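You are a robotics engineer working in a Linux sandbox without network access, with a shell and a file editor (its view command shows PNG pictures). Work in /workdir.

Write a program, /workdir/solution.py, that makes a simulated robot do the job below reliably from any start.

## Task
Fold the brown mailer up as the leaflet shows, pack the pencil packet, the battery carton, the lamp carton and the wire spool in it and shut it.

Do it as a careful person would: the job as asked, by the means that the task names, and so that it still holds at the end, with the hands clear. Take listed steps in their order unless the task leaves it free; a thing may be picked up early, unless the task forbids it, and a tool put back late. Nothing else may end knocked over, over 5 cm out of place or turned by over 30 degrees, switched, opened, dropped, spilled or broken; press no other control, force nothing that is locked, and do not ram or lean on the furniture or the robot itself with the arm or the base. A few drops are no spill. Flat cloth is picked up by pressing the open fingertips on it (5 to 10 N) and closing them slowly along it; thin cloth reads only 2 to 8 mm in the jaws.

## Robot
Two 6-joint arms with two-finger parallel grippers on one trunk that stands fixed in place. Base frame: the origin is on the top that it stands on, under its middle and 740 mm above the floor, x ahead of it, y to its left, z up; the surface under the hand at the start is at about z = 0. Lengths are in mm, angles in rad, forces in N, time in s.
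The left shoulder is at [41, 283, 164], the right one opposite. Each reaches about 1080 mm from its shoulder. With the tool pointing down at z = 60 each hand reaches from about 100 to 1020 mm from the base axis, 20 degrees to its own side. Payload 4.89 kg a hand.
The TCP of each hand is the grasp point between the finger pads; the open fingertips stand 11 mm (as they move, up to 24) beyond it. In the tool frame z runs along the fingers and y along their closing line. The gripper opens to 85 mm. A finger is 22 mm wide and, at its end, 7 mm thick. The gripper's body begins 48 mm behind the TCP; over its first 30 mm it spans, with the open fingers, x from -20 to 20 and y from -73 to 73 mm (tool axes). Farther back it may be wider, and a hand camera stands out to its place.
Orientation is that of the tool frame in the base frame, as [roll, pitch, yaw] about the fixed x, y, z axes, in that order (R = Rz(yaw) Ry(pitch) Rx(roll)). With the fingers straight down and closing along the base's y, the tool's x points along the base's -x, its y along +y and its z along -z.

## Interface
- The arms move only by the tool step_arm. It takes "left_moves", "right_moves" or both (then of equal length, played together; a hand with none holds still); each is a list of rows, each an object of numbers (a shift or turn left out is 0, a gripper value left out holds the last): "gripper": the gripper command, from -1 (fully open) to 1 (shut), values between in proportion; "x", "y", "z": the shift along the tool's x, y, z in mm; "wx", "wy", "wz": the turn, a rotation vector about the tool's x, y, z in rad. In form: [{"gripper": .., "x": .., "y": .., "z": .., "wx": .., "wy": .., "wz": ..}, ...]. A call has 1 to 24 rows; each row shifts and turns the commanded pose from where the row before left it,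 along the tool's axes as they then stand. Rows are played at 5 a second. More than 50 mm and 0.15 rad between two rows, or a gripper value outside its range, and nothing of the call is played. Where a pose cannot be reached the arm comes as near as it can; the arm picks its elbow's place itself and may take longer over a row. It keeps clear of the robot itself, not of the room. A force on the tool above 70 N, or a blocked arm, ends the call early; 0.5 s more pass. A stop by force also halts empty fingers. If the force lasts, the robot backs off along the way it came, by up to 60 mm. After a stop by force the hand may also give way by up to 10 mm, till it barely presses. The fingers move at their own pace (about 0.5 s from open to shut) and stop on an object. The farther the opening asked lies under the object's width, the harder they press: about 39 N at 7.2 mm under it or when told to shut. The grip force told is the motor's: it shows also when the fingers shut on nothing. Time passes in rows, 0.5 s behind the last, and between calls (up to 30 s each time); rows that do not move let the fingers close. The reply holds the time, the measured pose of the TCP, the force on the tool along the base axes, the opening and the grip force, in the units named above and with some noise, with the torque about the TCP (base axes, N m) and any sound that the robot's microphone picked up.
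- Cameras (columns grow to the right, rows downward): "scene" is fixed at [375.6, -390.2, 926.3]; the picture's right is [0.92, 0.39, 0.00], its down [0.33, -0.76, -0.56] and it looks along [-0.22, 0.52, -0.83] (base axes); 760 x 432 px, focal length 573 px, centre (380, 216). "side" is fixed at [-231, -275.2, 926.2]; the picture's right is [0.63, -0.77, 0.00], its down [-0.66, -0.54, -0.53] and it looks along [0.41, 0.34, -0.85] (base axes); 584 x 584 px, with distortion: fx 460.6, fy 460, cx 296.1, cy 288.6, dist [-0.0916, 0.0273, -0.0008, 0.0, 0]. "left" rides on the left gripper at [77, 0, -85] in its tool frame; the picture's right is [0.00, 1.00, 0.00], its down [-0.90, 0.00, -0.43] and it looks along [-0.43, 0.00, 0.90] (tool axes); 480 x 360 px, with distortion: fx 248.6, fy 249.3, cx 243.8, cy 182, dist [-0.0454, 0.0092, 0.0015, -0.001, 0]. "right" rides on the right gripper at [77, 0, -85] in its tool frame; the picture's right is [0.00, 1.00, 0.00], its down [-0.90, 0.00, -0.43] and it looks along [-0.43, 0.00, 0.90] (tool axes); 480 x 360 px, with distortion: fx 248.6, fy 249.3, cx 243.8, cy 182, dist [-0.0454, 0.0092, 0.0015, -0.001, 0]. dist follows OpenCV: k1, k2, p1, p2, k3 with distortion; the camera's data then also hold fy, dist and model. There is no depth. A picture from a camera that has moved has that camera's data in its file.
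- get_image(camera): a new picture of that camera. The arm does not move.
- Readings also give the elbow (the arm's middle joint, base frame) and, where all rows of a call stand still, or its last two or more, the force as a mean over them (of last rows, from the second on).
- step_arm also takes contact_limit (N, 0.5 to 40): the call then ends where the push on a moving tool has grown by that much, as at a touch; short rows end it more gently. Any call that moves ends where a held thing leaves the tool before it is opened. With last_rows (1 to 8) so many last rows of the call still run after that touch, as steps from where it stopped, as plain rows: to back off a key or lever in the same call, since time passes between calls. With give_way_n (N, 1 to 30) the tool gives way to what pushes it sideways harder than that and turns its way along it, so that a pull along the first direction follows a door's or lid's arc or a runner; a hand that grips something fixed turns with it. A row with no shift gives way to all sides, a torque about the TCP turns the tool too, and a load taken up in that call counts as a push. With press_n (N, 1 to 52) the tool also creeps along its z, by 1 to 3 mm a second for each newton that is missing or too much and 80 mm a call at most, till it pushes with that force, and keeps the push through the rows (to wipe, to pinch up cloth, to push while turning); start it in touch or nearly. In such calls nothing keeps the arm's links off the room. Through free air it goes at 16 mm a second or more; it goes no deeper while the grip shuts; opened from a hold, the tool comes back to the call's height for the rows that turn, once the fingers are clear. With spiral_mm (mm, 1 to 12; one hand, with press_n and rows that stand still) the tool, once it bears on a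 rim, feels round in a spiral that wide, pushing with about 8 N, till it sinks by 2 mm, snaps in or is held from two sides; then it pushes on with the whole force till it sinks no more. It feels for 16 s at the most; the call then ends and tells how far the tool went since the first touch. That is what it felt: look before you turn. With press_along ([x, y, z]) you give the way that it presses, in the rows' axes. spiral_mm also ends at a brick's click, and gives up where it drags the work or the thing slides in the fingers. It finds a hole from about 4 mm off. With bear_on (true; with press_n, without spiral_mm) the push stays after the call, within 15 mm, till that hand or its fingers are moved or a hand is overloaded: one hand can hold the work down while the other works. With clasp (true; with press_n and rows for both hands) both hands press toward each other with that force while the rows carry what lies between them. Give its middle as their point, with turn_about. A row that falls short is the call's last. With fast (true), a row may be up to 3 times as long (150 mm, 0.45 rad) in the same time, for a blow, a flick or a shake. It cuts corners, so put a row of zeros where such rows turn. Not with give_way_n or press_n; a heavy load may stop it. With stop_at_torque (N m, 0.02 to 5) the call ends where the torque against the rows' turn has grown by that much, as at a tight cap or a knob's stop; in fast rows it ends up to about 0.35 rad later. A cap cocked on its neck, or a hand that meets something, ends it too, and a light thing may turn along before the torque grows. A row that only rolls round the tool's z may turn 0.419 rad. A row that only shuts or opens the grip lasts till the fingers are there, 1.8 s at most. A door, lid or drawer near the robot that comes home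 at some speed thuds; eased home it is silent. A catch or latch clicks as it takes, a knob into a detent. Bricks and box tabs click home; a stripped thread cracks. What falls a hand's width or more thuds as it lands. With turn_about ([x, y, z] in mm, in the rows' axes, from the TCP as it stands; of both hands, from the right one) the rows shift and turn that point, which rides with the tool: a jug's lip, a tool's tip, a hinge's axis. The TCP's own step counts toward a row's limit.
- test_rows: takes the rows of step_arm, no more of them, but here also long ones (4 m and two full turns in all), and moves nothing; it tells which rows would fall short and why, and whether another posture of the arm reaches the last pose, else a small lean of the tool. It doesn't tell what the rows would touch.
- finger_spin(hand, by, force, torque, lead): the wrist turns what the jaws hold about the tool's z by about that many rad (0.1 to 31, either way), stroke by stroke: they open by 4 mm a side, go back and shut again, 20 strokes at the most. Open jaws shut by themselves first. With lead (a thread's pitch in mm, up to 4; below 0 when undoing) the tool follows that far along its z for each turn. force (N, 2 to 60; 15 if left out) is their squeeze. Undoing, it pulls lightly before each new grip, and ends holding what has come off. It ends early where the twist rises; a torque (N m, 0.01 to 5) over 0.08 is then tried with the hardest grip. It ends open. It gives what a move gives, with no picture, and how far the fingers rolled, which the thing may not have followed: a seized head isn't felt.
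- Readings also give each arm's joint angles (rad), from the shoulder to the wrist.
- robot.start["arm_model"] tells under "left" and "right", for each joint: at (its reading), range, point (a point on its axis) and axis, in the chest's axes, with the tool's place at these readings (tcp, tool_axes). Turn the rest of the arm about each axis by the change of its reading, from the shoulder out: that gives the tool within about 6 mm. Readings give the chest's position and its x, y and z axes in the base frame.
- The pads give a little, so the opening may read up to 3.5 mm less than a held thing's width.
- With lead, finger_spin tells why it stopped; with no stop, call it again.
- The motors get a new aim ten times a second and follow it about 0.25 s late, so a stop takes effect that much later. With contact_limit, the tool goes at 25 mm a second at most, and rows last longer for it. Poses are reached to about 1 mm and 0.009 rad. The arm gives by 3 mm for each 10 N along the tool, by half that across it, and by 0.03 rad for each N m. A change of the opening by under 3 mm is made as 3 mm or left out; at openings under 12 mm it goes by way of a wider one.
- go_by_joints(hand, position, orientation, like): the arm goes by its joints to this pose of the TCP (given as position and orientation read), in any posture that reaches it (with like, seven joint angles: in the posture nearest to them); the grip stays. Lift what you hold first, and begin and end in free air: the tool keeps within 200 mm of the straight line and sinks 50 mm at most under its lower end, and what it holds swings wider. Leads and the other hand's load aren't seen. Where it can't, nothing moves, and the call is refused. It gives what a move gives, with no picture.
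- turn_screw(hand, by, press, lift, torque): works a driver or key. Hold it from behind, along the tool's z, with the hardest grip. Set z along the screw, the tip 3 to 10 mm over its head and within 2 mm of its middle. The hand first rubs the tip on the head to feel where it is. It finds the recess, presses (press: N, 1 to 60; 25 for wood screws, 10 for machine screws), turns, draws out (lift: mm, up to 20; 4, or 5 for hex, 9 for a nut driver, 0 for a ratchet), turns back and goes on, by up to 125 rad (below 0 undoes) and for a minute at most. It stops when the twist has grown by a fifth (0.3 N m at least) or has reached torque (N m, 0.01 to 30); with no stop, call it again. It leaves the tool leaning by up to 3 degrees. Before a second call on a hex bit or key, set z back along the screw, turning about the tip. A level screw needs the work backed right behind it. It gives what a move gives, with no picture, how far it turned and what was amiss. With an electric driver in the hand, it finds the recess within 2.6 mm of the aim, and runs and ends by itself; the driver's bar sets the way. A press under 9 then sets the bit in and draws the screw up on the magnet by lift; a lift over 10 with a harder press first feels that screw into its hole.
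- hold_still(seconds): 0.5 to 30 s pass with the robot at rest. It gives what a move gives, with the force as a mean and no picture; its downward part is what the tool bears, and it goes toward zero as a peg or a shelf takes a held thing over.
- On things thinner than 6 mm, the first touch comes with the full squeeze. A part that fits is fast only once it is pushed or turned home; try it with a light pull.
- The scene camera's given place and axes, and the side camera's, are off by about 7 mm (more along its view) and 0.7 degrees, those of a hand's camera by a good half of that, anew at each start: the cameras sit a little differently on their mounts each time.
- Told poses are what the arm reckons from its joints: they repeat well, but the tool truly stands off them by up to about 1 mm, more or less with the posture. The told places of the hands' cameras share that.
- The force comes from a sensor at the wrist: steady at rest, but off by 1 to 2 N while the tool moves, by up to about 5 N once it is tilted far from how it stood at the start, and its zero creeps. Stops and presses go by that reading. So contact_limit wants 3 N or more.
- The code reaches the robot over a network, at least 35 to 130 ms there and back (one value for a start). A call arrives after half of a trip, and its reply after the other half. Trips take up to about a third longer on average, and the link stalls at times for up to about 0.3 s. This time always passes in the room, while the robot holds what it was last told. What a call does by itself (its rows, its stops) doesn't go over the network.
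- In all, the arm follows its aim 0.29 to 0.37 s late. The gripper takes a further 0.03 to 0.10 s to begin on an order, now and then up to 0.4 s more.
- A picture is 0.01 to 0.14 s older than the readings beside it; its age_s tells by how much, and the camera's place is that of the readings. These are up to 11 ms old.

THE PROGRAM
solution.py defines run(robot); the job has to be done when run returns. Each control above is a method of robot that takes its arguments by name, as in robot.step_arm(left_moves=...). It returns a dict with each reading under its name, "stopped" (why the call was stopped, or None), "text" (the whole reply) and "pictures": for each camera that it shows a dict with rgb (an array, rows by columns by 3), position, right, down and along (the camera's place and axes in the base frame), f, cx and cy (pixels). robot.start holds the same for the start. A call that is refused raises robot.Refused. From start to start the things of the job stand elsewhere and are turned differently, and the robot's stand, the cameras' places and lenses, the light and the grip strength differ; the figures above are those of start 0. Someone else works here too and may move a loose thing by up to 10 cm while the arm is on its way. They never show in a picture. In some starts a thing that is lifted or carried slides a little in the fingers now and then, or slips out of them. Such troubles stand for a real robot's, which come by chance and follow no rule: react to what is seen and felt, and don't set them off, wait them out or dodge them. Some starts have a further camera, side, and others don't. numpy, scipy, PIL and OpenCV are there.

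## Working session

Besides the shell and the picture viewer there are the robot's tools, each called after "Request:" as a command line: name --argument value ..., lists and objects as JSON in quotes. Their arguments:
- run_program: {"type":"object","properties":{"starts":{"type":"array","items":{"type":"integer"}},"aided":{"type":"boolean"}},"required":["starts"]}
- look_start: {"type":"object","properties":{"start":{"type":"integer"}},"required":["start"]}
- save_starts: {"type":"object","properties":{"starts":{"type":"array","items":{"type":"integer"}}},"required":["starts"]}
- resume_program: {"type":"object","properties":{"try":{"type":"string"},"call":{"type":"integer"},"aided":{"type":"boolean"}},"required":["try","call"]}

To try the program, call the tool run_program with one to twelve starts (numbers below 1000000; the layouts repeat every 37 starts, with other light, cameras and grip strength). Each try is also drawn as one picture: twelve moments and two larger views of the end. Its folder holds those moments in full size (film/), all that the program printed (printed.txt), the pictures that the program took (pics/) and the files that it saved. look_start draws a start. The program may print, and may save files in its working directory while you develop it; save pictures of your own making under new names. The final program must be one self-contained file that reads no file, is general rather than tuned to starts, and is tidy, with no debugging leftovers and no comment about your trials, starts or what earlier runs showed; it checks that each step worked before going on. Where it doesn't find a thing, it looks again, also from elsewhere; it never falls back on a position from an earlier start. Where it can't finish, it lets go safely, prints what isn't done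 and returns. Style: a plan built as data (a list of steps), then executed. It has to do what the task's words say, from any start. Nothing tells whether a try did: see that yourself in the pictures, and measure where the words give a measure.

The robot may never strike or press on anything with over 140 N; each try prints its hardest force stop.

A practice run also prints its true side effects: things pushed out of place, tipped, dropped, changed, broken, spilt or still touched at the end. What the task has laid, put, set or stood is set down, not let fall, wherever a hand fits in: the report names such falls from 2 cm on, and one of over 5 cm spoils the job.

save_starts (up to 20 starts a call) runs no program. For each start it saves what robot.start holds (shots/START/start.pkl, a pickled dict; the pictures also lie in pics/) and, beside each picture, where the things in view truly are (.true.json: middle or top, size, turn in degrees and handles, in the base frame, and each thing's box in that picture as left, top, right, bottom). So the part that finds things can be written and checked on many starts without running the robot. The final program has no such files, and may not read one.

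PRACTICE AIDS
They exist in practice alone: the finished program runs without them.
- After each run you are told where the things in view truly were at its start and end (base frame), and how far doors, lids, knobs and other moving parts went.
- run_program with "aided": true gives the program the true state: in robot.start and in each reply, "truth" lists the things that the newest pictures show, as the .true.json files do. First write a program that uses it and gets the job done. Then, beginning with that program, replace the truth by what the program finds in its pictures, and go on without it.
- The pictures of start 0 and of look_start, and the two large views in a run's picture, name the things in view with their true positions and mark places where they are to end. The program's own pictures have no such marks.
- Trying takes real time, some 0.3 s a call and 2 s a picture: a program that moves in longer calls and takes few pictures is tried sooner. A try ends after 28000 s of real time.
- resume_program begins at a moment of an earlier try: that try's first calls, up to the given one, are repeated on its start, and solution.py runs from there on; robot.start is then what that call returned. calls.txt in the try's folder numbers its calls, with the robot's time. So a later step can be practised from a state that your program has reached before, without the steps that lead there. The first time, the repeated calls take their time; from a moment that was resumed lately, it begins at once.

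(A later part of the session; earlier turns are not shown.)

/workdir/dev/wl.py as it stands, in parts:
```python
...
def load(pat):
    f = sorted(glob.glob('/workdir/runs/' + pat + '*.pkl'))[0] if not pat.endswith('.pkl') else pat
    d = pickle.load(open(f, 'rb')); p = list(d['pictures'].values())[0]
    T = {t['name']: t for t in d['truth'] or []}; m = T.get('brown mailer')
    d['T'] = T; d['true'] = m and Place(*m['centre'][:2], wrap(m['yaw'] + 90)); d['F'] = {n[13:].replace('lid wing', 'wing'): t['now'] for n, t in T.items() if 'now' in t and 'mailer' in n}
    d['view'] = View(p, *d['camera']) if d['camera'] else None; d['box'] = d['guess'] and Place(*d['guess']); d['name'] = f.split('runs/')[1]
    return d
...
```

```bash
cd /workdir/dev; cat motion.py
```

```text
"""Fold the brown mailer, pack the four things in it and shut it.

The hands' cameras find the mailer by fitting a jointed model of its panels to its outline, and the things by their
colours. PLAN, at the end, lists the steps; run() carries them out and checks each before the next.
Lengths are in mm and angles in degrees.
"""
import re
from collections import namedtuple

import cv2
import numpy as np

HANDS = ('left', 'right')
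SIDE = {'left': 1, 'right': -1}
FINGER = 11.0           # half the width of a finger
OPEN = 85.0
STIFFNESS = (5, 5, 2.8)     # newtons for each mm that a hand gives way


class Trouble(Exception):
    """A step did not go as planned."""


# ---------------------------------------------------------------- poses

def turn(vector):
    """Rotation matrix of a rotation vector in degrees."""
    return cv2.Rodrigues(np.radians(np.array(vector, float)))[0]


def turn_vector(matrix):
    return cv2.Rodrigues(matrix)[0].ravel()


def unit(angle):
    return np.array([np.cos(np.radians(angle)), np.sin(np.radians(angle))])


def direction(vector):
    return vector / (np.linalg.norm(vector) or 1.0)


def wrap(angle, period=360.0):
    return (angle + period / 2) % period - period / 2


def tip_length(gap):
    """How far the fingertips stand beyond the TCP at this opening."""
    return np.sqrt(57.5 ** 2 - (gap / 2 - 5.7) ** 2) - 33.3


def attitude(pose):
    """Tool axes of a pose: [x, y, z of the fingertips, yaw, lean to x, lean to y, opening]."""
    return turn([-pose[5], pose[4], 0]) @ turn([0, 0, pose[3]]) @ np.diag([-1.0, 1.0, -1.0])


def tool_frame(pose):
    axes = attitude(pose)
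    return pose[:3] - tip_length(pose[6]) * axes[:, 2], axes


def raised(pose, z):
    return np.r_[pose[:2], z, pose[3:]]


def with_gap(pose, gap):
    return np.r_[pose[:6], gap]


def backed(pose, distance):
    """The pose drawn back along the fingers."""
    return np.r_[pose[:3] - distance * attitude(pose)[:, 2], pose[3:]]


def resting(pose):
    """Raise a leaning pose so that the lowest corner of the shut fingertips is at its height."""
    axes = attitude(pose)
    return raised(pose, pose[2] + FINGER * abs(axes[2, 0]) + 7.5 * abs(axes[2, 1]))


def read_axes(reading, hand):
    roll, pitch, yaw = np.degrees(reading[hand + '_orientation'])
    return turn([0, 0, yaw]) @ turn([0, pitch, 0]) @ turn([roll, 0, 0])


class Place:
    """A frame on the table; for the mailer, u points to the lid and v to the left."""

    def __init__(self, x, y, angle):
        self.xy = np.array([x, y], float)
        self.angle = float(angle)
        self.axes = turn([0, 0, angle])[:2, :2]

    def at(self, u, v, z, yaw=0.0, lean=(0.0, 0.0), gap=0.0):
        return np.r_[self.xy + self.axes @ [u, v], z, yaw + self.angle, self.axes @ lean, gap]

    def local(self, point):
        return self.axes.T @ (np.asarray(point)[:2] - self.xy)

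    def shifted(self, u, v, turned=0.0):
        return Place(*(self.xy + self.axes @ [u, v]), self.angle + turned)

    def distance(self, other):
        return np.linalg.norm(self.xy - other.xy)

    def toward(self, other, share):
        return Place(*(self.xy + share * (other.xy - self.xy)), self.angle + share * (other.angle - self.angle))


TABLE = Place(0, 0, 0)


# ---------------------------------------------------------------- the two hands

class Hands:
    """Moves the hands through lists of poses and keeps track of where they were sent."""

    def __init__(self, robot):
        self.robot = robot
        self.reading = robot.start
        self.clicks = 0
        self.pressing = set()       # the hands that hold the mailer
        self.carrying = False
        self.strength = {}
        self.pose = {hand: np.r_[np.zeros(6), OPEN] for hand in HANDS}
        for hand in HANDS:
            self.pose[hand] = self.measured(hand)

    def measured(self, hand):
        """The pose that the hand's readings give."""
        axes = read_axes(self.reading, hand)
        back = -axes[:, 2]
        lean = back[:2] * np.degrees(1 / np.sinc(np.arccos(min(back[2], 1.0)) / np.pi))
        camera = turn([lean[1], -lean[0], 0]) @ -axes[:, 0]
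        old = self.pose[hand]
        yaw = old[3] + wrap(np.degrees(np.arctan2(camera[1], camera[0])) - old[3])
        return np.r_[self.reading[hand + '_position'] - tip_length(old[6]) * back, yaw, lean, old[6]]

    def force(self, hand):
        return np.array(self.reading[hand + '_force'])

    def opening(self, hand):
        return self.reading[hand + '_gripper_width']

    def move(self, step=45.0, touch=None, **paths):
        """Pass through the poses given for each hand, at step mm a row; True if a touch of that force ended it."""
        self.pressing -= set(paths)
        tracks = {hand: [self.pose[hand]] for hand in paths}
        for goals in zip(*paths.values()):
            count = max(self.rows_needed(tracks[hand][-1], goal, step) for hand, goal in zip(paths, goals))
            for hand, goal in zip(paths, goals):
                tracks[hand] += list(np.linspace(tracks[hand][-1], goal, count + 1)[1:])
        rows = {hand: [self.row(a, b) for a, b in zip(track, track[1:])] for hand, track in tracks.items()}
        total = len(next(iter(rows.values())))
        for first in range(0, total, 24):
            last = min(first + 24, total)
            call = {hand + '_moves': rows[hand][first:last] for hand in rows}
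            if touch:
                call['contact_limit'] = touch
            self.reading = self.robot.step_arm(**call)
            self.clicks += self.reading['text'].count('click')
            for hand in rows:
                self.pose[hand] = tracks[hand][last]
            stopped = self.reading['stopped']
            if stopped:
                done = first + int((re.findall(r'row (\d+)', stopped) or [1])[0])
                for hand in rows:
                    self.pose[hand] = tracks[hand][min(done, total)]
                let_go = 'left the tool' in stopped
                harmless = not self.carrying if let_go else bool(touch)
                self.after_stop(harmless)
                if not harmless:
                    raise Trouble(stopped)
                if not let_go:
                    return True
                return self.move(step, touch, **{hand: track[min(done, total):] for hand, track in tracks.items()})
            for hand in rows:
                if self.is_astray(hand):
                    self.pose[hand] = self.measured(hand)
                    raise Trouble(f'the {hand} hand fell short of its pose')
        return False

    def after_stop(self, press_again):
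        """A stop leaves both hands where they are; one that held the work down takes up its push again."""
        holding = {hand: [self.pose[hand]] for hand in self.pressing}
        for hand in HANDS:
            self.pose[hand] = self.measured(hand) - np.r_[self.force(hand) / STIFFNESS, np.zeros(4)]
        self.pressing = set()
        if holding and press_again:
            self.move(step=4, **holding)
            self.pressing = set(holding)

    def is_astray(self, hand):
        miss = np.linalg.norm(self.measured(hand)[:3] - self.pose[hand][:3])
        return miss > 12 + 0.4 * np.linalg.norm(self.force(hand)) or f'{hand} hand out of reach' in self.reading['text']

    @staticmethod
    def rows_needed(start, goal, step):
        """How many rows a move takes at so many mm a row, within the limits of a row."""
        change = goal - start
        angle = np.hypot(abs(change[3]), np.linalg.norm(change[4:6]))
        length = np.linalg.norm(change[:3])
        longest = length + 0.43 * angle + 0.3 * abs(change[6])
        return int(np.ceil(max(1, length / step, longest / 49, angle / min(7.0, 0.5 * step))))

    @staticmethod
    def row(start, goal):
        """The row of step_arm that leads from one pose to another."""
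        (p0, r0), (p1, r1) = tool_frame(start), tool_frame(goal)
        values = np.r_[r0.T @ (p1 - p0), turn_vector(r0.T @ r1)]
        row = dict(zip(('x', 'y', 'z', 'wx', 'wy', 'wz'), map(float, values)))
        row['gripper'] = float(np.clip(1 - goal[6] / 42.6, -1, 1))
        return row

    def first_in_reach(self, hand, poses):
        """The first of these poses that the hand can come down to from above; None if there is none."""
        for pose in poses:
            above = raised(pose, 110)
            rows = [self.row(self.pose[hand], above), self.row(above, pose)]
            if 'fall short' not in self.robot.test_rows(**{hand + '_moves': rows})['text']:
                return pose
        return None

    def settle(self, hand):
        """Let a free hand come to rest, and correct its tracked pose where that has drifted."""
        self.move(**{hand: [self.pose[hand]]})
        drift = self.measured(hand) - self.pose[hand]
        self.pose[hand] = self.pose[hand] + drift * (np.abs(drift) > 1)

    def travel(self, over, **goals):
        """Go up to a height, across, and down to the goals."""
        paths = {}
        for hand, goal in goals.items():
            now = self.pose[hand]
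            paths[hand] = [raised(now, max(now[2], over)), raised(goal, max(goal[2], over)), goal]
        self.move(**paths)

    def lift(self, hand, z):
        self.move(**{hand: [raised(self.pose[hand], z)]})

    def press(self, hand, force=20.0, brace=(0.0, 0.0)):
        """Lower the fingertips onto the card till they hold it down; gives the height they are sent to."""
        pose, zero = self.pose[hand], self.force(hand)
        corner = resting(raised(pose, 0))[2]
        self.move(step=8, **{hand: [raised(pose, corner + z) for z in (9, 6, 4, 2.5, 1)]})
        for tolerance in (3.5, 3.5, 4, 5, 7, 10):
            excess = self.force(hand) - zero - (*brace, force)
            if np.linalg.norm(excess) < tolerance:
                self.pressing.add(hand)
                return self.pose[hand][2] - corner
            self.move(step=3, **{hand: [self.pose[hand] + np.r_[excess / STIFFNESS, np.zeros(4)]]})
        raise Trouble('the card could not be held down')

    def try_grip(self):
        """Learn how hard the fingers squeeze, by shutting them on nothing."""
        self.move(**{hand: [with_gap(self.pose[hand], 0)] * 2 for hand in HANDS})
        self.strength = {hand: self.reading[hand + '_finger_force'] for hand in HANDS}

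    def grip(self, hand, least, most):
        """Shut the fingers firmly on something whose thickness lies in this range."""
        for _ in range(3):
            self.set_gap(hand, 0)
            width = self.opening(hand)
            if self.reading[hand + '_finger_force'] > 0.8 * self.strength[hand]:
                break
            self.set_gap(hand, width + 18)
        if not least <= self.opening(hand) <= most:
            raise Trouble(f'the {hand} fingers shut to {width:.0f} mm')

    def set_gap(self, hand, gap):
        self.move(**{hand: [with_gap(self.pose[hand], gap)]})

    def let_go(self, hand):
        """Set down what the hand carries, open it and draw it back from the work."""
        holding = self.opening(hand) > 1.5 and self.reading[hand + '_finger_force'] > 5
        if holding and self.carrying:
            self.move(step=5, touch=4, **{hand: [raised(self.pose[hand], 3)]})
        self.carrying = False
        if holding:
            self.set_gap(hand, min(self.opening(hand) + 12, OPEN))
        pose = self.pose[hand]
        self.move(step=15, **{hand: [backed(pose, np.clip(250 - pose[2], 0, 100))]})
```

```bash
cd /workdir/dev && sed -n 1,260p steps.py; tail -45 ../runs/116_start36/calls.txt | cut -c1-220
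```

```text
# ---------------------------------------------------------------- finding the blank

PARKED = {'left': TABLE.at(400, 400, 288), 'right': TABLE.at(400, -120, 288)}
SURVEY = {'left': [TABLE.at(230, 200, 280, 0, (15, 0), OPEN), TABLE.at(230, 110, 260, -90, (0, 0), OPEN),
                   TABLE.at(250, 170, 250, -165, (-10, 0), OPEN)],
          'right': [TABLE.at(240, 130, 250, 170, (-10, 0), OPEN), TABLE.at(230, 190, 260, 90, (0, 0), OPEN),
                    TABLE.at(215, 150, 280, 0, (15, 0), OPEN)]}


def come_out(job):
    """Bring the hands over the leaflet and out from under the shelf."""
    hands = job.hands
    hands.move(**{hand: [raised(hands.pose[hand], 288)] for hand in HANDS})
    hands.move(left=[TABLE.at(400, 260, 288)], right=[PARKED['right']])
    hands.try_grip()


def pads_in_camera(start, hand):
    """The open fingers' pads in the axes of the hand's camera, as it is told to sit."""
    camera = start['pictures'][hand]
    axes = np.array([camera[name] for name in ('right', 'down', 'along')])
    offset = np.subtract(start[hand + '_position'], camera['position'])
    return [(pad @ read_axes(start, hand).T + offset) @ axes.T for pad in PADS]


def survey(job, shift):
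    """Look at the flat blank from three sides with each hand, and learn from that how the cameras sit."""
    hands, views, whites = job.hands, {}, {}
    hands.move(right=[PARKED['right']])
    for hand in HANDS:
        pictures = []
        for pose in SURVEY[hand]:
            hands.move(**{hand: [pose + np.r_[shift, np.zeros(5)]]})
            pictures.append(job.picture(hand))
        if hand == 'left':
            hands.move(left=[TABLE.at(340, 260, 288, -60), PARKED['left']])
        whites[hand] = white_of(pictures)
        views[hand] = [View(picture, whites[hand], np.zeros(6)) for picture in pictures]
    card = np.vstack([view.meet(np.argwhere(view.card() > 0.5)[:, ::-1], 3) for view in views['left']])
    guess = search(views['left'], Place(*np.median(card, axis=0)[:2], 0), {}, 120, 180)
    fit = fit_cameras(views, {hand: pads_in_camera(job.robot.start, hand) for hand in HANDS}, guess)
    if fit.share >= 0.5:
        job.box = Place(*fit.values[:3])
        job.cameras = {hand: (whites[hand], mount) for hand, mount in zip(HANDS, fit.values[3:].reshape(2, 6))}


def find_blank(job):
    for shift in ((0, 0), (30, -30), (30, 30)):
        survey(job, shift)
        if job.box:
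            return
    raise Trouble('the blank was not made out')


# ---------------------------------------------------------------- back wall and front wall

FLAT_PLACE = Place(115, 196, -12)       # where the lid's crease is broken
BACK_PLACE = Place(185, 194, -14)       # the back wall's
WALL_PLACE = Place(263, 194, -14)       # where the front wall, the ears and the right side are folded
SIDE_PLACE = Place(305, 52, -9)         # the left side
SHUT_PLACE = Place(270, 105, -6)        # where the box is packed and shut


def other(hand):
    return 'right' if hand == 'left' else 'left'


def against(box, point, normal, yaw, lean, overlap, gap=0.0):
    """Pose of fingers that touch a panel at a point; normal points from the panel to them.

    Open fingers touch it with the one that stands nearer to the front of the box."""
    pose = box.at(*point, yaw, lean, gap)
    normal = np.r_[box.axes @ normal[:2], normal[2]]
    axes = attitude(pose)
    x, y, z = axes.T @ normal
    pose[:3] += normal * (1.5 + FINGER * abs(x) + (3.75 if gap else 7.5) * abs(y) + overlap * max(z, 0))
    if gap:
        pose[:3] += (gap / 2 + 3.75) * axes[:, 1] * np.sign(axes[:2, 1] @ box.axes[:, 0])
    return pose


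def rub_up(hands, hand, crease, length, yaw, force, first, top):
    """Lift a flat flap by rubbing a fingertip up its edge; the crease's u points out along the flap.

    A first short stroke leaves the edge standing off the table, so that the finger has a safe hold for the
    second. Gives how much farther out than expected the edge was felt."""
    def finger(out, z):
        return crease.at(FINGER + out, 0, z, yaw)

    def push():
        return (hands.force(hand) - zero)[:2] @ crease.axes[:, 0]

    hands.travel(80, **{hand: finger(length + 6, 20)})
    zero = hands.force(hand)
    shift, rest = 0.0, 0
    for _ in range(5):
        reach = length + shift + (5 if rest else 6)
        hands.move(step=8, **{hand: [finger(reach, z) for z in (hands.pose[hand][2], 4, 1.5 if rest else -1)]})
        low = hands.measured(hand)[2]
        while push() < force - 1:
            reach -= min(2.0, (force - push()) / 4)
            if reach < length - 14:
                raise Trouble('the edge of the card was not felt')
            hands.move(step=3, **{hand: [finger(reach, low - 0.1)]})
        if not rest:
            shift = crease.local(hands.measured(hand))[0] - FINGER - length
        radius = (reach - shift) / unit(rest)[0]
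        centre = shift, low - radius * unit(rest)[1]
        angles = np.arange(rest + 5, (top if rest else first) + 1, 5)
        hands.move(step=length / 10, **{hand: [finger(*radius * unit(angle) + centre) for angle in angles]})
        if push() < 1.5:
            force += 1
        elif rest:
            return shift
        else:
            rest = 5
    raise Trouble('the flap kept slipping off the finger')


def push_over(length, top):
    """(distance from the crease, height) of a fingertip that slips behind a lifted flap and pushes it over."""
    radius = 0.73 * length
    angles = np.linspace(90, top, int(top - 80) // 10 + 1)
    arc = [radius * unit(angle) + 1.5 * unit(angle - 90) + (0, 1.5) for angle in angles]
    return [(0.33 * length, radius + 1), (0.13 * length, radius)] + arc


def slide_blank(job):
    """Draw the flat blank to where both hands reach its tuck flap, clear of the leaflet and the tray."""
    hands = job.hands
    hands.travel(250, left=PARKED['left'])
    for _ in range(6):
        job.look('right', overhead)
        box = job.box
        goal = np.array([357 - 0.4 * max(box.angle, 0) - 291 * unit(box.angle)[0], 200 - 0.6 * box.angle])
        shift = goal - box.xy
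        if abs(shift[0]) < 9 and abs(shift[1]) < 16:
            return
        spots = [box.at(u, v, 20, 45 - box.angle)
                 for u, v in ((160, -55), (160, 0), (160, 55), (192, -113), (192, 113), (205, 0))]
        start = min(spots, key=lambda spot: np.linalg.norm(spot[:2] + shift / 2 - (250, 100)))
        hands.travel(120, right=start)
        start[2] = hands.press('right', 12)
        hands.move(step=15, right=[start + np.r_[shift * 1.2, np.zeros(5)]])
        hands.lift('right', 30)
        job.box = Place(*goal, box.angle)
    raise Trouble('the blank could not be drawn into place')


def lift_flap(job):
    """Hold the lid down and stand the tuck flap up, so that there is something to take the blank by."""
    hands = job.hands
    slide_blank(job)
    v = np.clip(-20 - 1.2 * job.box.angle, -40, 10)
    hands.travel(60, right=resting(job.box.at(156, v, 30, 90, (-17, -20))))
    hands.press('right')
    job.confirm('left', overhead)
    job.box = job.box.shifted(rub_up(hands, 'left', job.box.shifted(237, v), 54, 0, 10, 25, 55), 0)
    crease = job.box.shifted(237 + FINGER, v)
    hands.move(step=12, left=[crease.at(d, np.interp(d, [-10, 30], [25, 0]), z) for d, z in push_over(54, 110)])
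    hands.move(step=15, left=[crease.at(30, 25, 45), crease.at(30, 25, 75)])


def lift_lid(job):
    """Take the blank by its tuck flap, draw it into place, and break the creases of the lid and the back wall."""
    hands = job.hands

    def holding(wall, lid, gap=0.0, drawn=6, place=None):
        u, z = (59.3, 1.5) + 63.1 * unit(wall) + 114.6 * unit(lid)
        return backed((place or job.box).at(u, 35, z, -90, (0.25 * wall, 0), gap), drawn)

    def draw(goal, lid, holder, force):
        hands.lift('right', 25)
        hands.move(step=15, right=np.linspace(hands.pose['right'], resting(holder), 6)[1:],
                   left=[holding(0, lid, place=job.box.toward(goal, share)) for share in np.linspace(0.2, 1, 5)])
        job.box = goal
        hands.press('right', force)

    hands.travel(75, left=job.box.at(245, 35, 7, -90, gap=70))
    hands.move(step=4, left=[holding(0, 0, gap) for gap in (30, 18)])
    hands.grip('left', 1.5, 6)
    draw(FLAT_PLACE, 0, FLAT_PLACE.at(80, -55, 25, 30, (-6, -15)), 14)
    hands.move(step=15, left=[holding(0, lid) for lid in np.linspace(7.5, 90, 12)])
    hands.move(step=15, left=[holding(0, lid) for lid in (80, 70, 60, 55)])
    draw(BACK_PLACE, 55, BACK_PLACE.at(-15, -45, 25, 20, (-19, 0)), 30)
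    way = np.linspace((0, 55), (82, 112), 10)
    hands.move(step=15, left=[holding(*angles) for angles in way[1:]])
    hands.move(step=15, left=[holding(*angles) for angles in np.linspace(way[-1], (36, 74), 6)[1:]])
    hands.set_gap('left', 24)
    hands.move(left=[holding(36, 74, 24, 30), holding(36, 76, 24, 70)])


def push_back_wall(job):
    """Push the lid upright from behind, slide down it, and press the back wall over; the right hand stays the lid."""
    hands, box = job.hands, job.box

    def behind(angle, reach, lean, yaw=-140):
        along, normal = np.insert(unit(angle), 1, 0), np.insert(unit(angle - 90), 1, 0)
        return against(box, (59.3, 35, 1.5) + reach * along, normal, yaw, (lean, 0), 0)

    if 'right' not in hands.pressing:
        hands.travel(25, right=resting(box.at(-15, -45, 25, 20, (-19, 0))))
        hands.press('right', 30)
    directions = np.cumsum([job.folds[name] for name in ('back wall', 'lid', 'tuck flap')])
    u, z = (59.3, 1.5) + sum(length * unit(angle) for length, angle in zip((63.1, 114.6, 54), directions))
    rising = [box.at(u + 30, 35, z - 24, -110), box.at(118, 35, 186, -125, (14, 0)),
              box.at(100, 35, 180, -140, (28, 0))]
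    hands.move(left=[raised(rising[0], z + 30)])
    hands.move(step=20, left=rising)
    hands.move(step=15, left=[box.at(u, 35, z, -135, (lean, 0))
                              for u, z, lean in ((107, 110, 30), (118, 65, 27), (121, 36, 24))])
    way = [behind(angle, 50, np.interp(angle, [56, 95], [24, 32]), np.interp(angle, [56, 95], [-135, -150]))
           for angle in np.linspace(56, 164, 12)]
    hands.move(step=10, left=way)
    hands.move(step=12, left=way[-2:2:-1])
    leaving = (78, 75, 34), (66, 120, 30), (62, 170, 18), (60, 225, 0), (62, 270, 0)
    hands.move(step=12, left=[behind(*point) for point in leaving])


def shove_box(job):
    """Push the box out to where both hands reach its walls, with the open fingers at the foot of the back wall."""
    hands, box = job.hands, job.box

    def pushing(place, u):
        return place.at(u, -12, 7, 0, (-6, 0), 70)

    hands.travel(15, right=box.at(10, -40, 15, 0, (-6, 0), 30))
    hands.move(right=[pushing(box, 36)])
    hands.move(left=[TABLE.at(390, 210, 285, -90)])
    aim = WALL_PLACE.shifted(1, 5)
    hands.move(step=15, right=[pushing(box.toward(aim, share), 47) for share in np.linspace(0, 1, 5)])
    job.box = WALL_PLACE
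    hands.move(right=[pushing(WALL_PLACE, 20)])
    hands.move(left=[TABLE.at(350, 320, 255, -60)])
    job.look('right')
    if job.box.distance(WALL_PLACE) > 15 or abs(job.box.angle - WALL_PLACE.angle) > 6:
        raise Trouble('the box did not follow the push')


def raise_front_wall(job):
    """Hold the floor down, lift the front wall by its edge and push it well past upright, as it springs back."""
    hands, box = job.hands, job.box
    hands.move(right=[box.at(-90, -110, 80, 90), box.at(-120, -90, 80, 180)])
    if 'left' not in hands.pressing:
        hands.travel(250, left=box.at(17, 13, 25, -12, (4, 10)))
        hands.press('left', 36, 8 * box.axes[:, 0])
    if job.folds['front wall'] < 30:
        box = job.box = box.shifted(-rub_up(hands, 'right', box.shifted(-59, -55, 180), 60.5, 0, 13, 25, 55), 0)
    else:
        hands.travel(80, right=box.at(-140, -55, 20, 180))
    way = []
    for d, z in push_over(60.5, 166):
        share = np.interp(d, [-10, 30], [1, 0])
        way.append(box.at(-59 - FINGER - d, -55 - 15 * share, z + 2 * share, 180, (0, -18 * share)))
    hands.move(step=10, right=way)
    hands.move(step=12, right=way[-2:1:-1])
    hands.move(step=3, right=[way[1], way[0]])
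    hands.move(right=[way[0] + (-10, -20, 40, 0, 0, 0, 0)])
45 74.3 s get_image
46 79.7 s step_arm
47 81.2 s step_arm
48 82.1 s step_arm
49 83.0 s step_arm
50 84.0 s step_arm
51 84.9 s step_arm
52 85.8 s step_arm
53 86.7 s step_arm
54 87.6 s step_arm
55 88.5 s step_arm
56 90.2 s step_arm
57 92.1 s step_arm
58 93.0 s step_arm
59 94.0 s step_arm
60 94.9 s step_arm
61 95.8 s step_arm
62 96.7 s step_arm
63 97.6 s step_arm
64 100.3 s step_arm
65 102.6 s step_arm
66 104.3 s step_arm
67 108.9 s step_arm
68 109.8 s step_arm
69 109.8 s get_image
70 113.6 s step_arm
71 115.8 s step_arm
72 117.9 s step_arm
73 120.0 s step_arm
74 120.9 s step_arm
75 121.0 s get_image
76 124.8 s step_arm
77 126.9 s step_arm
78 129.0 s step_arm
79 131.2 s step_arm
80 132.1 s step_arm
81 132.2 s get_image
82 135.8 s step_arm
83 137.9 s step_arm
84 139.6 s step_arm
85 141.7 s step_arm
86 142.6 s step_arm
87 142.7 s get_image
88 144.6 s step_arm
89 145.5 s step_arm
```

View /workdir/runs/116_start36/film.png

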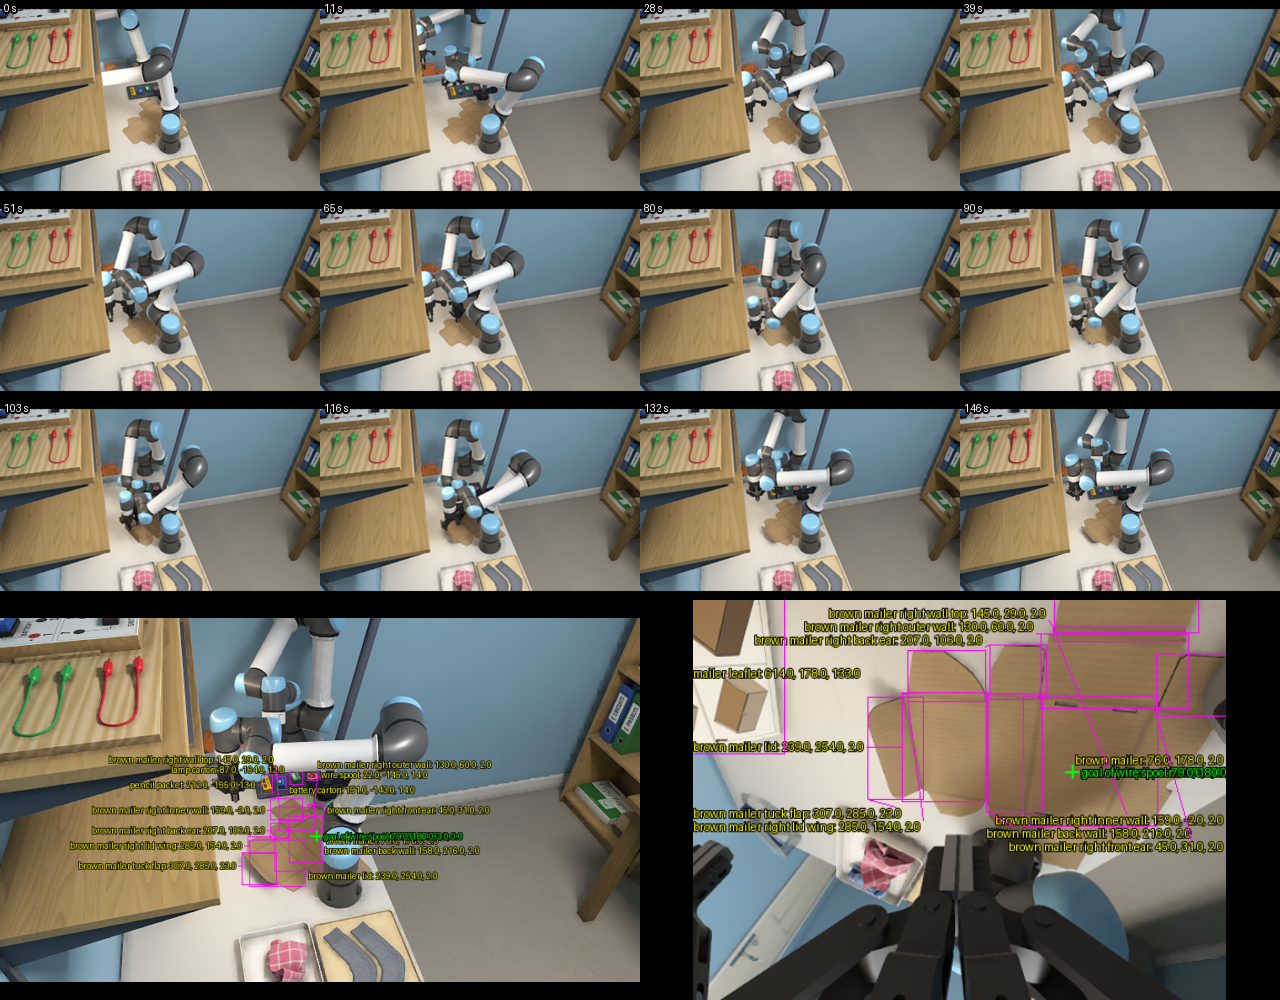

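```bash
cd /workdir/dev && cat k1.py; sed -n 1,60p dry.py; ls
```

```text
import numpy as np, pickle
from kin import Arm
np.set_printoptions(precision=2,suppress=True,linewidth=160)
exec(open('motion.py').read()+open('sight.py').read()+open('steps.py').read())
d=pickle.load(open('/workdir/shots/0/start.pkl','rb'))
A={h:Arm(d['arm_model'][h]) for h in HANDS}
def q_of(h,pose):
    q=A[h].at.copy(); start=np.array([515,220*SIDE[h],290,0,0,0,0.])
    for p in np.linspace(start,pose,8): q,e=A[h].ik(*tool_frame(p),q)
    return q,e
if __name__=='__main__':
    print(A['left'].rng.T)
    for pl in [(282,57,-13),(280,55,-6),(280,45,-8),(290,50,-10),(295,45,-8),(300,45,-10),(290,40,-6)]:
        b=Place(*pl); out=[]
        for p in [b.at(22,94.5,24,0,(-36,0),0),b.at(22,94.5,12,0,(-36,0),9),b.at(0,246,0,-90),b.at(0,224,42,-90),rolling(b,1,0,64,36,28,0,90),rolling(b,1,0,68,26,28,0,90),rolling(b,1,30,98,24,28,0,90),rolling(b,1,55,121,24,28,0),beside(b,'left')]:
            q,e=q_of('left',p); out.append(q[2])
        print(pl,np.array(out), 'corner', b.at(-60,-100,0)[:2], b.at(60,-100,0)[:2], 'wing',b.at(62,139,0)[:2],b.at(62,-139,0)[:2])
from t6 import *
class Dry:
    """kinematics only"""
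    def __init__(s,m,box,left,right):
        s.box=box; s.hands=s; s.m=m; s.pose=dict(left=np.array(left,float),right=np.array(right,float)); s.q={h:q_of(h,s.pose[h]) for h in H}; s.worst={}; s.out=[]; s.pressing=set(); s.extra=None
    def move(s,step=45,touch=None,**paths):
        for goals in zip(*paths.values()):
            n=max(s.m.Hands.rows_needed(s.pose[h],g,45) for h,g in zip(paths,goals)); a=dict(s.pose)
            for k in range(1,n+1):
                for h,g in zip(paths,goals):
                    s.pose[h]=a[h]+(g-a[h])*k/n; s.q[h],e=A[h].ik(*s.m.tool_frame(s.pose[h]),s.q[h])
                    if e>.003: s.worst['IK']=(-1,h)
                cl=clearance(A,s.q)
                if s.extra is not None:
                    for h in H:
                        c=caps(A[h],s.q[h],h)
                        for nm in('fore','w1','w2'):
                            p,b,r=c[nm]; t=np.clip((s.extra-p)@(b-p)/((b-p)@(b-p)),0,1); dd=np.linalg.norm(s.extra-p-t[:,None]*(b-p),axis=1).min()-r
                            if dd<cl.get('card',(1e9,))[0]: cl['card']=(dd,h[0]+':'+nm)
                for key,v in cl.items():
                    if v[0]<s.worst.get(key,(LIM[key],))[0]: s.worst[key]=v
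    def travel(s,over,**g): s.m.Hands.travel(s,over,**g)
    def lift(s,h,z): s.m.Hands.lift(s,h,z)
    def grip(s,h,*a): s.pose[h]=np.r_[s.pose[h][:6],0]
    def press(s,h,*a): s.move(**{h:[s.m.resting(s.m.raised(s.pose[h],3))]}); return 0
    def opening(s,h): return 3
    def note(s,t=''):
        if s.worst: s.out.append(t[:14]+': '+' '.join(f'{k}={v[0]:.0f}({v[1]})' for k,v in s.worst.items()))
        s.worst={}
L
S
T
W
b1
base0.py
base1.py
cam.py
devjob.py
dry.py
g1.py
g2.py
gap.py
harness.py
k1.py
k2.py
kin.py
localsim.py
mk
mont.py
motion.py
old
plan.py
reach.py
sight.py
steps.py
t0.py
t1.py
t10.py
t11.py
t12.py
t13.py
t14.py
t15.py
t16.py
t17.py
t18.py
t19.py
t2.py
t20.py
t21.py
t3.py
t4.py
t5.py
t6.py
t7.py
t8.py
t9.py
v1.py
v2.py
v3.py
v4.py
v5.py
v6.py
v7.py
v8.py
vlib.py
w1.py
w2.py
wl.py
x1.py
x2.py
x3.py
x4.py
x5.py
```

```bash
cd /workdir/dev && cat plan.py devjob.py
```

```text
# ---------------------------------------------------------------- the plan

# An action and a check are each a function and its arguments. A step is done when its action has run to its end and
# its check finds nothing amiss. What can be done only once is left to its check, even if the action broke off.
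Step = namedtuple('Step', 'what action check once tries', defaults=(None, False, 3))


def ear_step(hand, end):
    ear = f'{hand} {ENDS[end]} ear'
    return Step(f'fold the {ear}', (fold_ear, hand, end), (check_folds, hand, beside, {ear: (66, 82)}))


def squaring_step(end, usual):
    ear = f'left {ENDS[end]} ear'
    return Step(f'square the {ear}', (flatten_ear, end), (check_folds, 'left', beside, {ear: (70, usual)}))


def side_step(hand):
    folds = {f'{hand} outer wall': (84, 90), f'{hand} wall top': (60, 90), f'{hand} inner wall': (60, 90)}
    return Step(f'fold the {hand} side', (fold_side, hand), (check_folds, hand, beside, folds), once=True)


def packing_step(name, *where):
    return Step(f'pack the {name}', (pack, name, *where), (check_packed, name), once=True, tries=8)


def wing_step(hand):
    wing = f'{hand} wing'
    return Step(f'fold the {wing}', (fold_wing, hand), (check_folds, hand, over_lid, {wing: (65, 88)}))


ENDS = {-1: 'front', 1: 'back'}
PLAN = [
    Step('bring the hands out', (come_out,)),
    Step('find the blank', (find_blank,)),
    Step('lift the tuck flap', (lift_flap,),
         (check_folds, 'left', overhead, {'tuck flap': (30, 55)}), once=True, tries=4),
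    Step('lift the lid and the back wall', (lift_lid,),
         (check_folds, 'left', overhead, {'back wall': (20, 32), 'lid': (15, 37), 'tuck flap': (None, 6)}), once=True),
    Step('fold the back wall', (push_back_wall,),
         (check_folds, 'left', overhead, {'back wall': (50, 69), 'lid': (None, -7), 'tuck flap': (None, 0),
                                          'left back ear': (None, -10), 'right back ear': (None, -10)}), once=True),
    Step('push the box out', (shove_box,)),
    Step('fold the front wall', (raise_front_wall,), (check_folds, 'right', beside, {'front wall': (64, 75)})),
    ear_step('right', -1),
    ear_step('right', 1),
    ear_step('left', -1),
    ear_step('left', 1),
    side_step('right'),
    squaring_step(-1, 84),
    squaring_step(1, 88),
    side_step('left'),
    Step('slide the box to the tray', (place_box,)),
    packing_step('pencil packet', 8, 31, 0),
    packing_step('battery carton', 24, -33, -9),
    Step('make room between them', (spread,)),
    packing_step('lamp carton', 25, 9, -9),
    packing_step('wire spool', -25, -27, 14, 6, 8),
    wing_step('right'),
    wing_step('left'),
    Step('bend the tuck flap', (bend_flap,),
         (check_folds, 'right', over_lid, {'lid': (None, -16), 'tuck flap': (40, 59)}), once=True),
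    Step('shut the lid', (shut_lid,),
         (check_folds, 'left', over_floor, {'lid': (70, 90), 'tuck flap': (None, 90)}), once=True),
    Step('press the lid home', (press_lid,), (check_folds, 'right', from_behind, {'lid': (86, 90)})),
    Step('take the hands away', (stand_clear,)),
]


def let_go(job):
    for hand in HANDS:
        try:
            job.hands.let_go(hand)
        except (Trouble, job.robot.Refused) as trouble:
            print(f'The {hand} hand could not draw back: {trouble}.')


def attempt(job, function, *args):
    """Gives what an action or a check reports as amiss; if it breaks off, the hands let go and that is reported."""
    try:
        return function(job, *args) or []
    except (Trouble, job.robot.Refused) as trouble:
        let_go(job)
        return [str(trouble)]


def carry_out(job, step):
    for _ in range(step.tries):
        faults = attempt(job, *step.action)
        amiss = attempt(job, *step.check) if step.check else []
        if not amiss and (step.once or not faults):
            return True
        print(f'While trying to {step.what}: {"; ".join(faults + amiss)}.')
    return False


def run(robot):
    job = Job(robot)
    for index, step in enumerate(PLAN):
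        if not carry_out(job, step):
            let_go(job)
            print('Not done: ' + '; '.join(left.what for left in PLAN[index:]) + '.')
            return
    print('The mailer is folded, packed and shut.')


# ================================================================ dev wrapper
import pickle, time, traceback
np.set_printoptions(suppress=True, linewidth=200, precision=1)


class Counter:
    def __init__(self, robot): self._r = robot; self.calls = 0; self.start = robot.start; self.Refused = robot.Refused; self.truth = robot.start.get('truth', []); self.last = None; self.fmax = 0; self.sounds = []; self.qmax = [0, 0]
    def __getattr__(self, name):
        f = getattr(self._r, name)
        def call(*a, **k):
            self.calls += 1
            r = self.last = f(*a, **k)
            before = {t['name']: t for t in self.truth}; self.truth = r.get('truth', self.truth)
            if 'left_force' in r:
                self.fmax = max(self.fmax, *[np.linalg.norm(r[h + '_force']) for h in HANDS])
                self.qmax = np.maximum(self.qmax, [r[h + '_joint angles'][3] for h in HANDS])
                if r['stopped']: log('   STOP', self.calls, r['stopped'][:60])
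                self.sounds += re.findall(r'heard: ([^\n.]*)', r['text'])
            return r
        return call


OUT = None
def log(*a): print(*a, file=OUT, flush=True)
def short(n): return ''.join(w[0] for w in n.replace('lid wing', 'wing').split())
def truth_of(job):
    T = {t['name']: t for t in job.robot.truth}; m = T.get('brown mailer')
    b = Place(*m['centre'][:2], wrap(m['yaw'] + 90)) if m else None
    F = {n[13:].replace('lid wing', 'wing'): t['now'] for n, t in T.items() if 'now' in t and 'mailer' in n}
    for n, t in T.items():
        if n.endswith(' ear') and b and n.split()[-2] + ' wall' not in F:
            up = np.array(t['axis']) * np.sign(t['axis'][2]); F[n.split()[-2] + ' wall'] = np.degrees(np.arccos(np.clip(up[:2] @ b.axes[:, 0] * (1 if 'back' in n else -1), -1, 1)))
    return b, F, T
def note(job, text):
    b, F, T = truth_of(job); h = job.hands
    log('   %.0f' % h.reading['clock'], text, '(%.0f %.0f|%.0f)' % (*b.xy, b.angle) if b else '', *['%s=%.0f' % (short(n), a) for n, a in F.items() if abs(a) > .5 and not ('w' in n and abs(a - 90) < 6)], *['%s%s' % (k[0].upper(), np.round(h.force(k)).astype(int)) for k in HANDS], 'w%.0f/%.0f' % (h.opening('left'), h.opening('right')))


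def dev_run(robot, state=None, until=None, before=None):
    global OUT, Fit, print_
    OUT = open('log.txt', 'w'); robot = Counter(robot); job = Job(robot); first = 0; job.tag = ''
    if state:
        st = pickle.loads(bytes.fromhex(state)); first = st['next']; robot.calls = st['calls']
        job.box = st['box'] and Place(*st['box']); job.folds = st['folds']; job.cameras = st['cameras']; job.packed = {n: Found(Place(*p), *rest) for n, (p, *rest) in st['packed'].items()}
        job.hands.__dict__.update(st['hands'])
    picture, look, fm, ft = job.picture, job.look, fit_mailer, find_thing
    def pic(hand):
        was = job.hands.pose[hand]; p = picture(hand); drift = (job.hands.measured(hand) - was)[:6]
        if np.abs(drift).max() > 1.3: log('   DRIFT', hand, drift)
        pickle.dump(dict(pictures={hand: p}, truth=robot.truth, camera=job.cameras.get(hand), guess=job.box and (*job.box.xy, job.box.angle), believed=dict(job.folds)), open('%03d_%s_%s.pkl' % (robot.calls, hand[0], job.tag), 'wb'))
        return p
    fits = []
    def fit_m(*a): fits.append(fm(*a)); return fits[-1]
    def lk(hand, vantage=beside, changed=None):
        was = job.box; fits.clear()
        try: return look(hand, vantage, changed)
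        finally:
            b, F, T = truth_of(job); f = max(fits[-6 if changed else -2:], key=lambda f: f.support) if fits else None
            if f: log('   look', robot.calls, hand[0], vantage.__name__, '(%.0f %.0f|%.0f)' % (*job.box.xy, job.box.angle), 'moved', np.r_[was.local(job.box.xy), job.box.angle - was.angle], 'err', b and np.r_[b.local(job.box.xy), job.box.angle - b.angle], 'n%d/%.2f x%d' % (f.support, f.share, len(fits)), *['%s=%.0f' % (short(n), job.folds[n]) for n in changed or ()])
    def find_t(view, name, z, near=None):
        g = ft(view, name, z, near); t = truth_of(job)[2].get(name)
        if g and (z > 3.5): log('   thing', robot.calls, name[:4], np.r_[g.place.xy, g.z, g.place.angle], '%.2f' % g.share, g.size[1], 'err', t and np.r_[g.place.xy - t['centre'][:2], g.z + g.size[2] / 2 - t['centre'][2]], 'off', near and near.local(g.place.xy))
        return g
    job.picture, job.look = pic, lk; globals().update(fit_mailer=fit_m, find_thing=find_t, JOB=job)
    inner = attempt
    def att(job, action, *args):
        def wrapped(*a):
            try: return action(*a)
            except (Trouble, robot.Refused) as e:
                log('TROUBLE', robot.calls, e, [(f.name, f.lineno) for f in traceback.extract_tb(e.__traceback__)[1:4]], (job.hands.reading['stopped'] or re.sub(r'\n(left|right|chest|clock).*', '', job.hands.reading['text']))[:300]); note(job, 'at trouble'); raise
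        r = inner(job, wrapped, *args)
        if r: log('FAULT', r)
        return r
    globals()['attempt'] = att
    W = open('watch.txt', 'w'); mv = job.hands.move
    def move(*a, **k):
        try: return mv(*a, **k)
        finally:
            b, F, T = truth_of(job); h = job.hands; box = job.box or TABLE; fr = traceback.extract_stack(limit=3); fn = fr[1].name if fr[1].name not in ('travel', 'lift', 'set_gap') else fr[0].name
            print(robot.calls, job.tag, fn[:9], *['%s%s' % (x[0].upper(), np.r_[box.local(h.measured(x)), h.measured(x)[2]]) for x in k if x in HANDS], *['F%s' % (np.r_[box.axes.T @ h.force(x)[:2], h.force(x)[2]].round().astype(int)) for x in HANDS], 'w%.0f/%.0f' % (h.opening('left'), h.opening('right')), b and np.r_[box.local(b.xy), b.angle - box.angle].round().astype(int), *['%s=%.*f' % (short(n), n in ('front wall', 'back wall'), a) for n, a in sorted(F.items())], file=W, flush=True)
    job.hands.move = move
    if before: before(job)
    for index, step in list(enumerate(PLAN))[first:until]:
        job.tag = 's%02d' % index; robot.fmax = 0; robot.sounds = []; robot.qmax = [0, 0]
        ok = carry_out(job, step); b, F, T = truth_of(job)
        log('S%02d' % index, 'ok' if ok else 'FAILED', step.what, 'call', robot.calls, 't%.0f F%.0f' % (job.hands.reading['clock'], robot.fmax), 'q%.2f' % max(robot.qmax) * (max(robot.qmax) > 2.7 and 1 or 0), *['%s=%.0f/%s' % (short(n), job.folds[n], '%.0f' % F[n] if n in F else '-') for n in (step.check[3] if step.check and step.check[0] is check_folds else ())], *robot.sounds,
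            *(['%s%s' % (n[:3], np.r_[job.box.local(t.place.xy), wrap(t.place.angle - job.box.angle, 180)].round().astype(int)) for n, t in job.packed.items()] if step.action[0] in (pack, spread) else []))
        h = job.hands
        open('s%02d.state' % index, 'w').write(pickle.dumps(dict(next=index + 1, calls=robot.calls, box=job.box and (*job.box.xy, job.box.angle), folds=job.folds, cameras=job.cameras, packed={n: ((*t.place.xy, t.place.angle), *t[1:]) for n, t in job.packed.items()},
            hands=dict(pose=h.pose, pressing=h.pressing, strength=h.strength, clicks=h.clicks, carrying=h.carrying)), 2).hex())
        if not ok:
            let_go(job)
            break
    return job
```

```bash
cd /workdir/dev && cat t6.py | head -40; grep -n "def clearance" -A32 localsim.py kin.py reach.py t*.py | head -70; grep -n "^class Job" -A95 sight.py
```

```text
from harness import *
from reach import A, far
m=load()
def q_of(h,pose):
    q=A[h].at.copy(); p0=np.r_[A[h].tcp,0,0,0,0]
    for t in (.2,.4,.6,.8,1):
        p,R=m.tool_frame(p0+(pose-p0)*t); q,e=A[h].ik(p,R,q)
    return q
def pairs(pl,pr,n=4):
    C={h:caps(A[h],q_of(h,p),h) for h,p in(('left',pl),('right',pr))}
    out=sorted((round(segd(p,r,s,t)-ra-rb),a+'-'+b) for a,(p,r,ra) in C['left'].items() for b,(s,t,rb) in C['right'].items())
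    return out[:n]
if __name__=='__main__':
  for box,hold in(((262,193,-14),(17,14,0,0)),((262,193,-14),(18,10,0,-22)),((259,194,-12),(17,14,0,0))):
    B=m.Place(*box)
    for a in(0,25,30,35,45,50,55):
        print(box,hold,a,pairs(B.at(*hold),B.at(-59-11-3-56*np.cos(np.radians(a)),-55,56*np.sin(np.radians(a)),180)))
localsim.py:95:def clearance(arms,q):
localsim.py-96-    C={h:caps(arms[h],q[h],h) for h in H}; out={}
localsim.py-97-    def put(k,v,n):
localsim.py-98-        if v<out.get(k,(1e9,))[0]: out[k]=(v,n)
localsim.py-99-    for a,(p,r,ra) in C['left'].items():
localsim.py-100-        for b,(s,t,rb) in C['right'].items():
localsim.py-101-            if np.abs(p+r-s-t).max()<900: put('arms',segd(p,r,s,t)-ra-rb,a+'-'+b)
localsim.py-102-    for h in H:
localsim.py-103-        c=C[h]
localsim.py-104-        for a,b in SELF: put('self',segd(*c[a][:2],*c[b][:2])-c[a][2]-c[b][2],h[0]+':'+a+'-'+b)
localsim.py-105-        for a,(p,r,ra) in c.items():
localsim.py-106-            if a in('base','shoulder'): continue
localsim.py-107-            for b,(s,t,rb) in POLE.items(): put('pole',segd(p,r,s,t)-ra-rb,h[0]+':'+a)
localsim.py-108-            put('leaf',leafd(np.linspace(p,r,5)).min()-ra,h[0]+':'+a)
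localsim.py-109-            if a not in('fing','knuck'): put('table',min(p[2],r[2])-ra,h[0]+':'+a)
localsim.py-110-            put('wall',min(p[1],r[1])-ra+630,h[0]+':'+a)
localsim.py-111-            for pt in(p,r): put('shelf',np.hypot(max(405-pt[0],0),max(630-pt[2],0))-ra,h[0]+':'+a)
localsim.py-112-        mg=np.degrees(arms[h].margin(q[h])); put('joint',mg.min(),h[0]+':'+str(mg.argmin()))
localsim.py-113-        put('elbow',np.degrees(2.76-abs(q[h][2])),h[0])
localsim.py-114-        put('wrist',np.degrees(min(abs(q[h][4]),np.pi-abs(q[h][4]))),h[0])
localsim.py-115-    return out
localsim.py-116-LIM=dict(card=15,wall=12,elbow=1.5,arms=25,self=20,pole=20,leaf=15,table=15,shelf=20,joint=4,wrist=15)
localsim.py-117-class Refused(Exception): pass
localsim.py-118-class LocalRobot:
localsim.py-119-    Refused=Refused
localsim.py-120-    def __init__(s,x,y,psi,start=0,kf=1,seed=None,err=0,check=True):
localsim.py-121-        s.m=m=mujoco.MjModel.from_xml_string(xml(x,y,psi,kf)); s.d=d=mujoco.MjData(m); s.check=check
localsim.py-122-        st=pickle.load(open(f'/workdir/shots/{start}/start.pkl','rb')); s.rng=np.random.default_rng(seed)
localsim.py-123-        s.arms={h:Arm(st['arm_model'][h]) for h in H}; s.q={h:s.arms[h].at.copy() for h in H}
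localsim.py-124-        s.cmd={h:(np.array(st[h+'_position']),Rot.from_euler('xyz',st[h+'_orientation']).as_matrix()) for h in H}
localsim.py-125-        s.act={h:s.cmd[h] for h in H}; s.gap={h:85.2 for h in H}; s.gapa=dict(s.gap); s.err=err; s.off={h:s.rng.uniform(-1,1,3)*err for h in H}
localsim.py-126-        s.J={n:m.joint(n) for n,*_ in PAN}; s.adr=np.array([j.qposadr[0] for j in s.J.values()]); s.smax=np.zeros(len(PAN)); s.k=np.array([j.stiffness[0] for j in s.J.values()]); s.broken=np.zeros(len(PAN),bool); s.frames=[]; s.touch={}; s.worst={}; s.sound=[]; s.film=None; s.peak={h:0 for h in H}
localsim.py-127-        for h in H:
357:class Job:
358-    """The hands, their cameras, and where the mailer and the packed things were last seen."""
359-
360-    def __init__(self, robot):
361-        self.robot = robot
362-        self.hands = Hands(robot)
363-        self.cameras = {}
364-        self.box = None
365-        self.folds = {name: 0.0 for name in PANELS if name != 'base' and 'tab' not in name}
366-        self.packed = {}
367-
368-    def picture(self, hand):
369-        """A picture of a hand's camera, once the hand has come to rest."""
370-        self.hands.settle(hand)
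371-        return self.robot.get_image(camera=hand)['pictures'][hand]
372-
373-    def view(self, hand):
374-        return View(self.picture(hand), *self.cameras[hand])
375-
376-    def look(self, hand, vantage=beside, changed=None):
377-        """Find the mailer anew, and with it the folds that should have changed to the given angles; gives the view."""
378-        changed = changed or {}
379-        states = [{name: angle + share * (changed.get(name, angle) - angle) for name, angle in self.folds.items()}
380-                  for share in ((1, 0.5, 0) if changed else (1,))]
381-        pose = vantage(self.box, hand)
382-        for _ in range(4):
383-            self.hands.travel(110, **{hand: pose})
384-            view = self.view(hand)
385-            guesses = self.box, search([view], self.box, states[0], 110, 35)
386-            fits = [fit_mailer(view, guess, folds, changed) for guess in guesses for folds in states]
387-            fit = next(fit for fit in fits if fit.support >= 0.95 * max(rival.support for rival in fits))
388-            if fit.share < 0.45 or fit.support < 50 or fit.doubt[:2].max() > 2:
389-                pose = with_gap(raised(pose + (-25, -20 * SIDE[hand], 0, 0, 0, 0, 0), 280), OPEN)
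390-                continue
391-            self.box = Place(*fit.values[:3])
392-            self.folds.update((name, angle) for name, angle in zip(self.folds, fit.values[3:]) if name in changed)
393-            if np.linalg.norm(vantage(self.box, hand)[:2] - pose[:2]) < 25 or vantage is overhead:
394-                return view
395-            pose = vantage(self.box, hand)
396-        raise Trouble('the mailer was not found')
397-
398-    def confirm(self, hand, vantage=beside):
399-        """Make sure that the mailer is still where the other hand took hold of it."""
400-        box = self.box
401-        self.look(hand, vantage)
402-        if self.box.distance(box) > 10 or abs(self.box.angle - box.angle) > 6:
403-            raise Trouble('the mailer has moved')
404-
405-    def find_packed(self, vantage=over_floor):
406-        """Look into the box and note what lies in it."""
407-        view = self.look('left', vantage)
408-        things = {name: find_thing(view, name, 3) for name in THINGS}
409-        self.packed = {name: thing for name, thing in things.items()
410-                       if thing and (np.abs(self.box.local(thing.place.xy)) < (52, 85)).all()}
411-
412-
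413-def check_folds(job, hand, vantage, folds):
414-    """Look at folds, given with their least and their usual angle; gives those that fall short.
415-
416-    A fold without a least angle only changes along with the others."""
417-    view = job.look(hand, vantage, {name: usual for name, (_, usual) in folds.items()})
418-    faults = []
419-    for name, (least, usual) in folds.items():
420-        if least and name.endswith(('ear', 'wing', 'flap')) and job.folds['back wall'] > 45:
421-            job.folds[name] = cut_edge_angle(view, job.box, job.folds, name) or job.folds[name]
422-        elif usual == 90 and abs(job.folds[name] - usual) < 4:
423-            job.folds[name] = usual
424-        if least and job.folds[name] < least:
425-            faults.append(f'the {name} stands at {job.folds[name]:.0f} degrees')
426-    return faults
```

```bash
cd /workdir && grep -h -E '^S0[23]' runs/1*/log.txt | awk '{print $1, $0}' | grep -o -E '^S0[23]|q[0-9.]+' | paste - - | sort | uniq -c; ls shots | tr '\n' ' '; python3 - <<'E'
import json,glob
r=[]
for f in glob.glob('/workdir/shots/*/pics/*scene.true.json'):
    T=json.load(open(f)); T=T if isinstance(T,list) else T.get('things',T)
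    for t in T:
        if t['name']=='brown mailer': r.append((int(f.split('/')[3]),[round(x) for x in t['centre'][:2]],round(t['yaw']+90)))
print(sorted(r,key=lambda x:x[2]))
E
```

```text
      1 S02	S02
     13 S02	S03
      1 S03	
      8 S03	S02
      1 S03	q2.71
      1 q2.70	S02
0 1 10 11 12 13 14 15 16 17 18 19 2 3 4 5 6 7 8 9 [(4, [49, 176], -38), (0, [96, 219], -36), (8, [142, 238], -29), (13, [145, 161], -29), (5, [92, 197], -26), (18, [55, 196], -26), (16, [134, 161], -23), (14, [93, 203], -17), (3, [104, 230], -14), (6, [85, 191], -14), (17, [55, 222], -13), (2, [158, 210], -9), (7, [95, 180], 1), (10, [122, 227], 3), (12, [83, 228], 9), (15, [50, 188], 10), (1, [79, 240], 10), (9, [110, 180], 12), (11, [124, 176], 13), (19, [119, 160], 17)]
```

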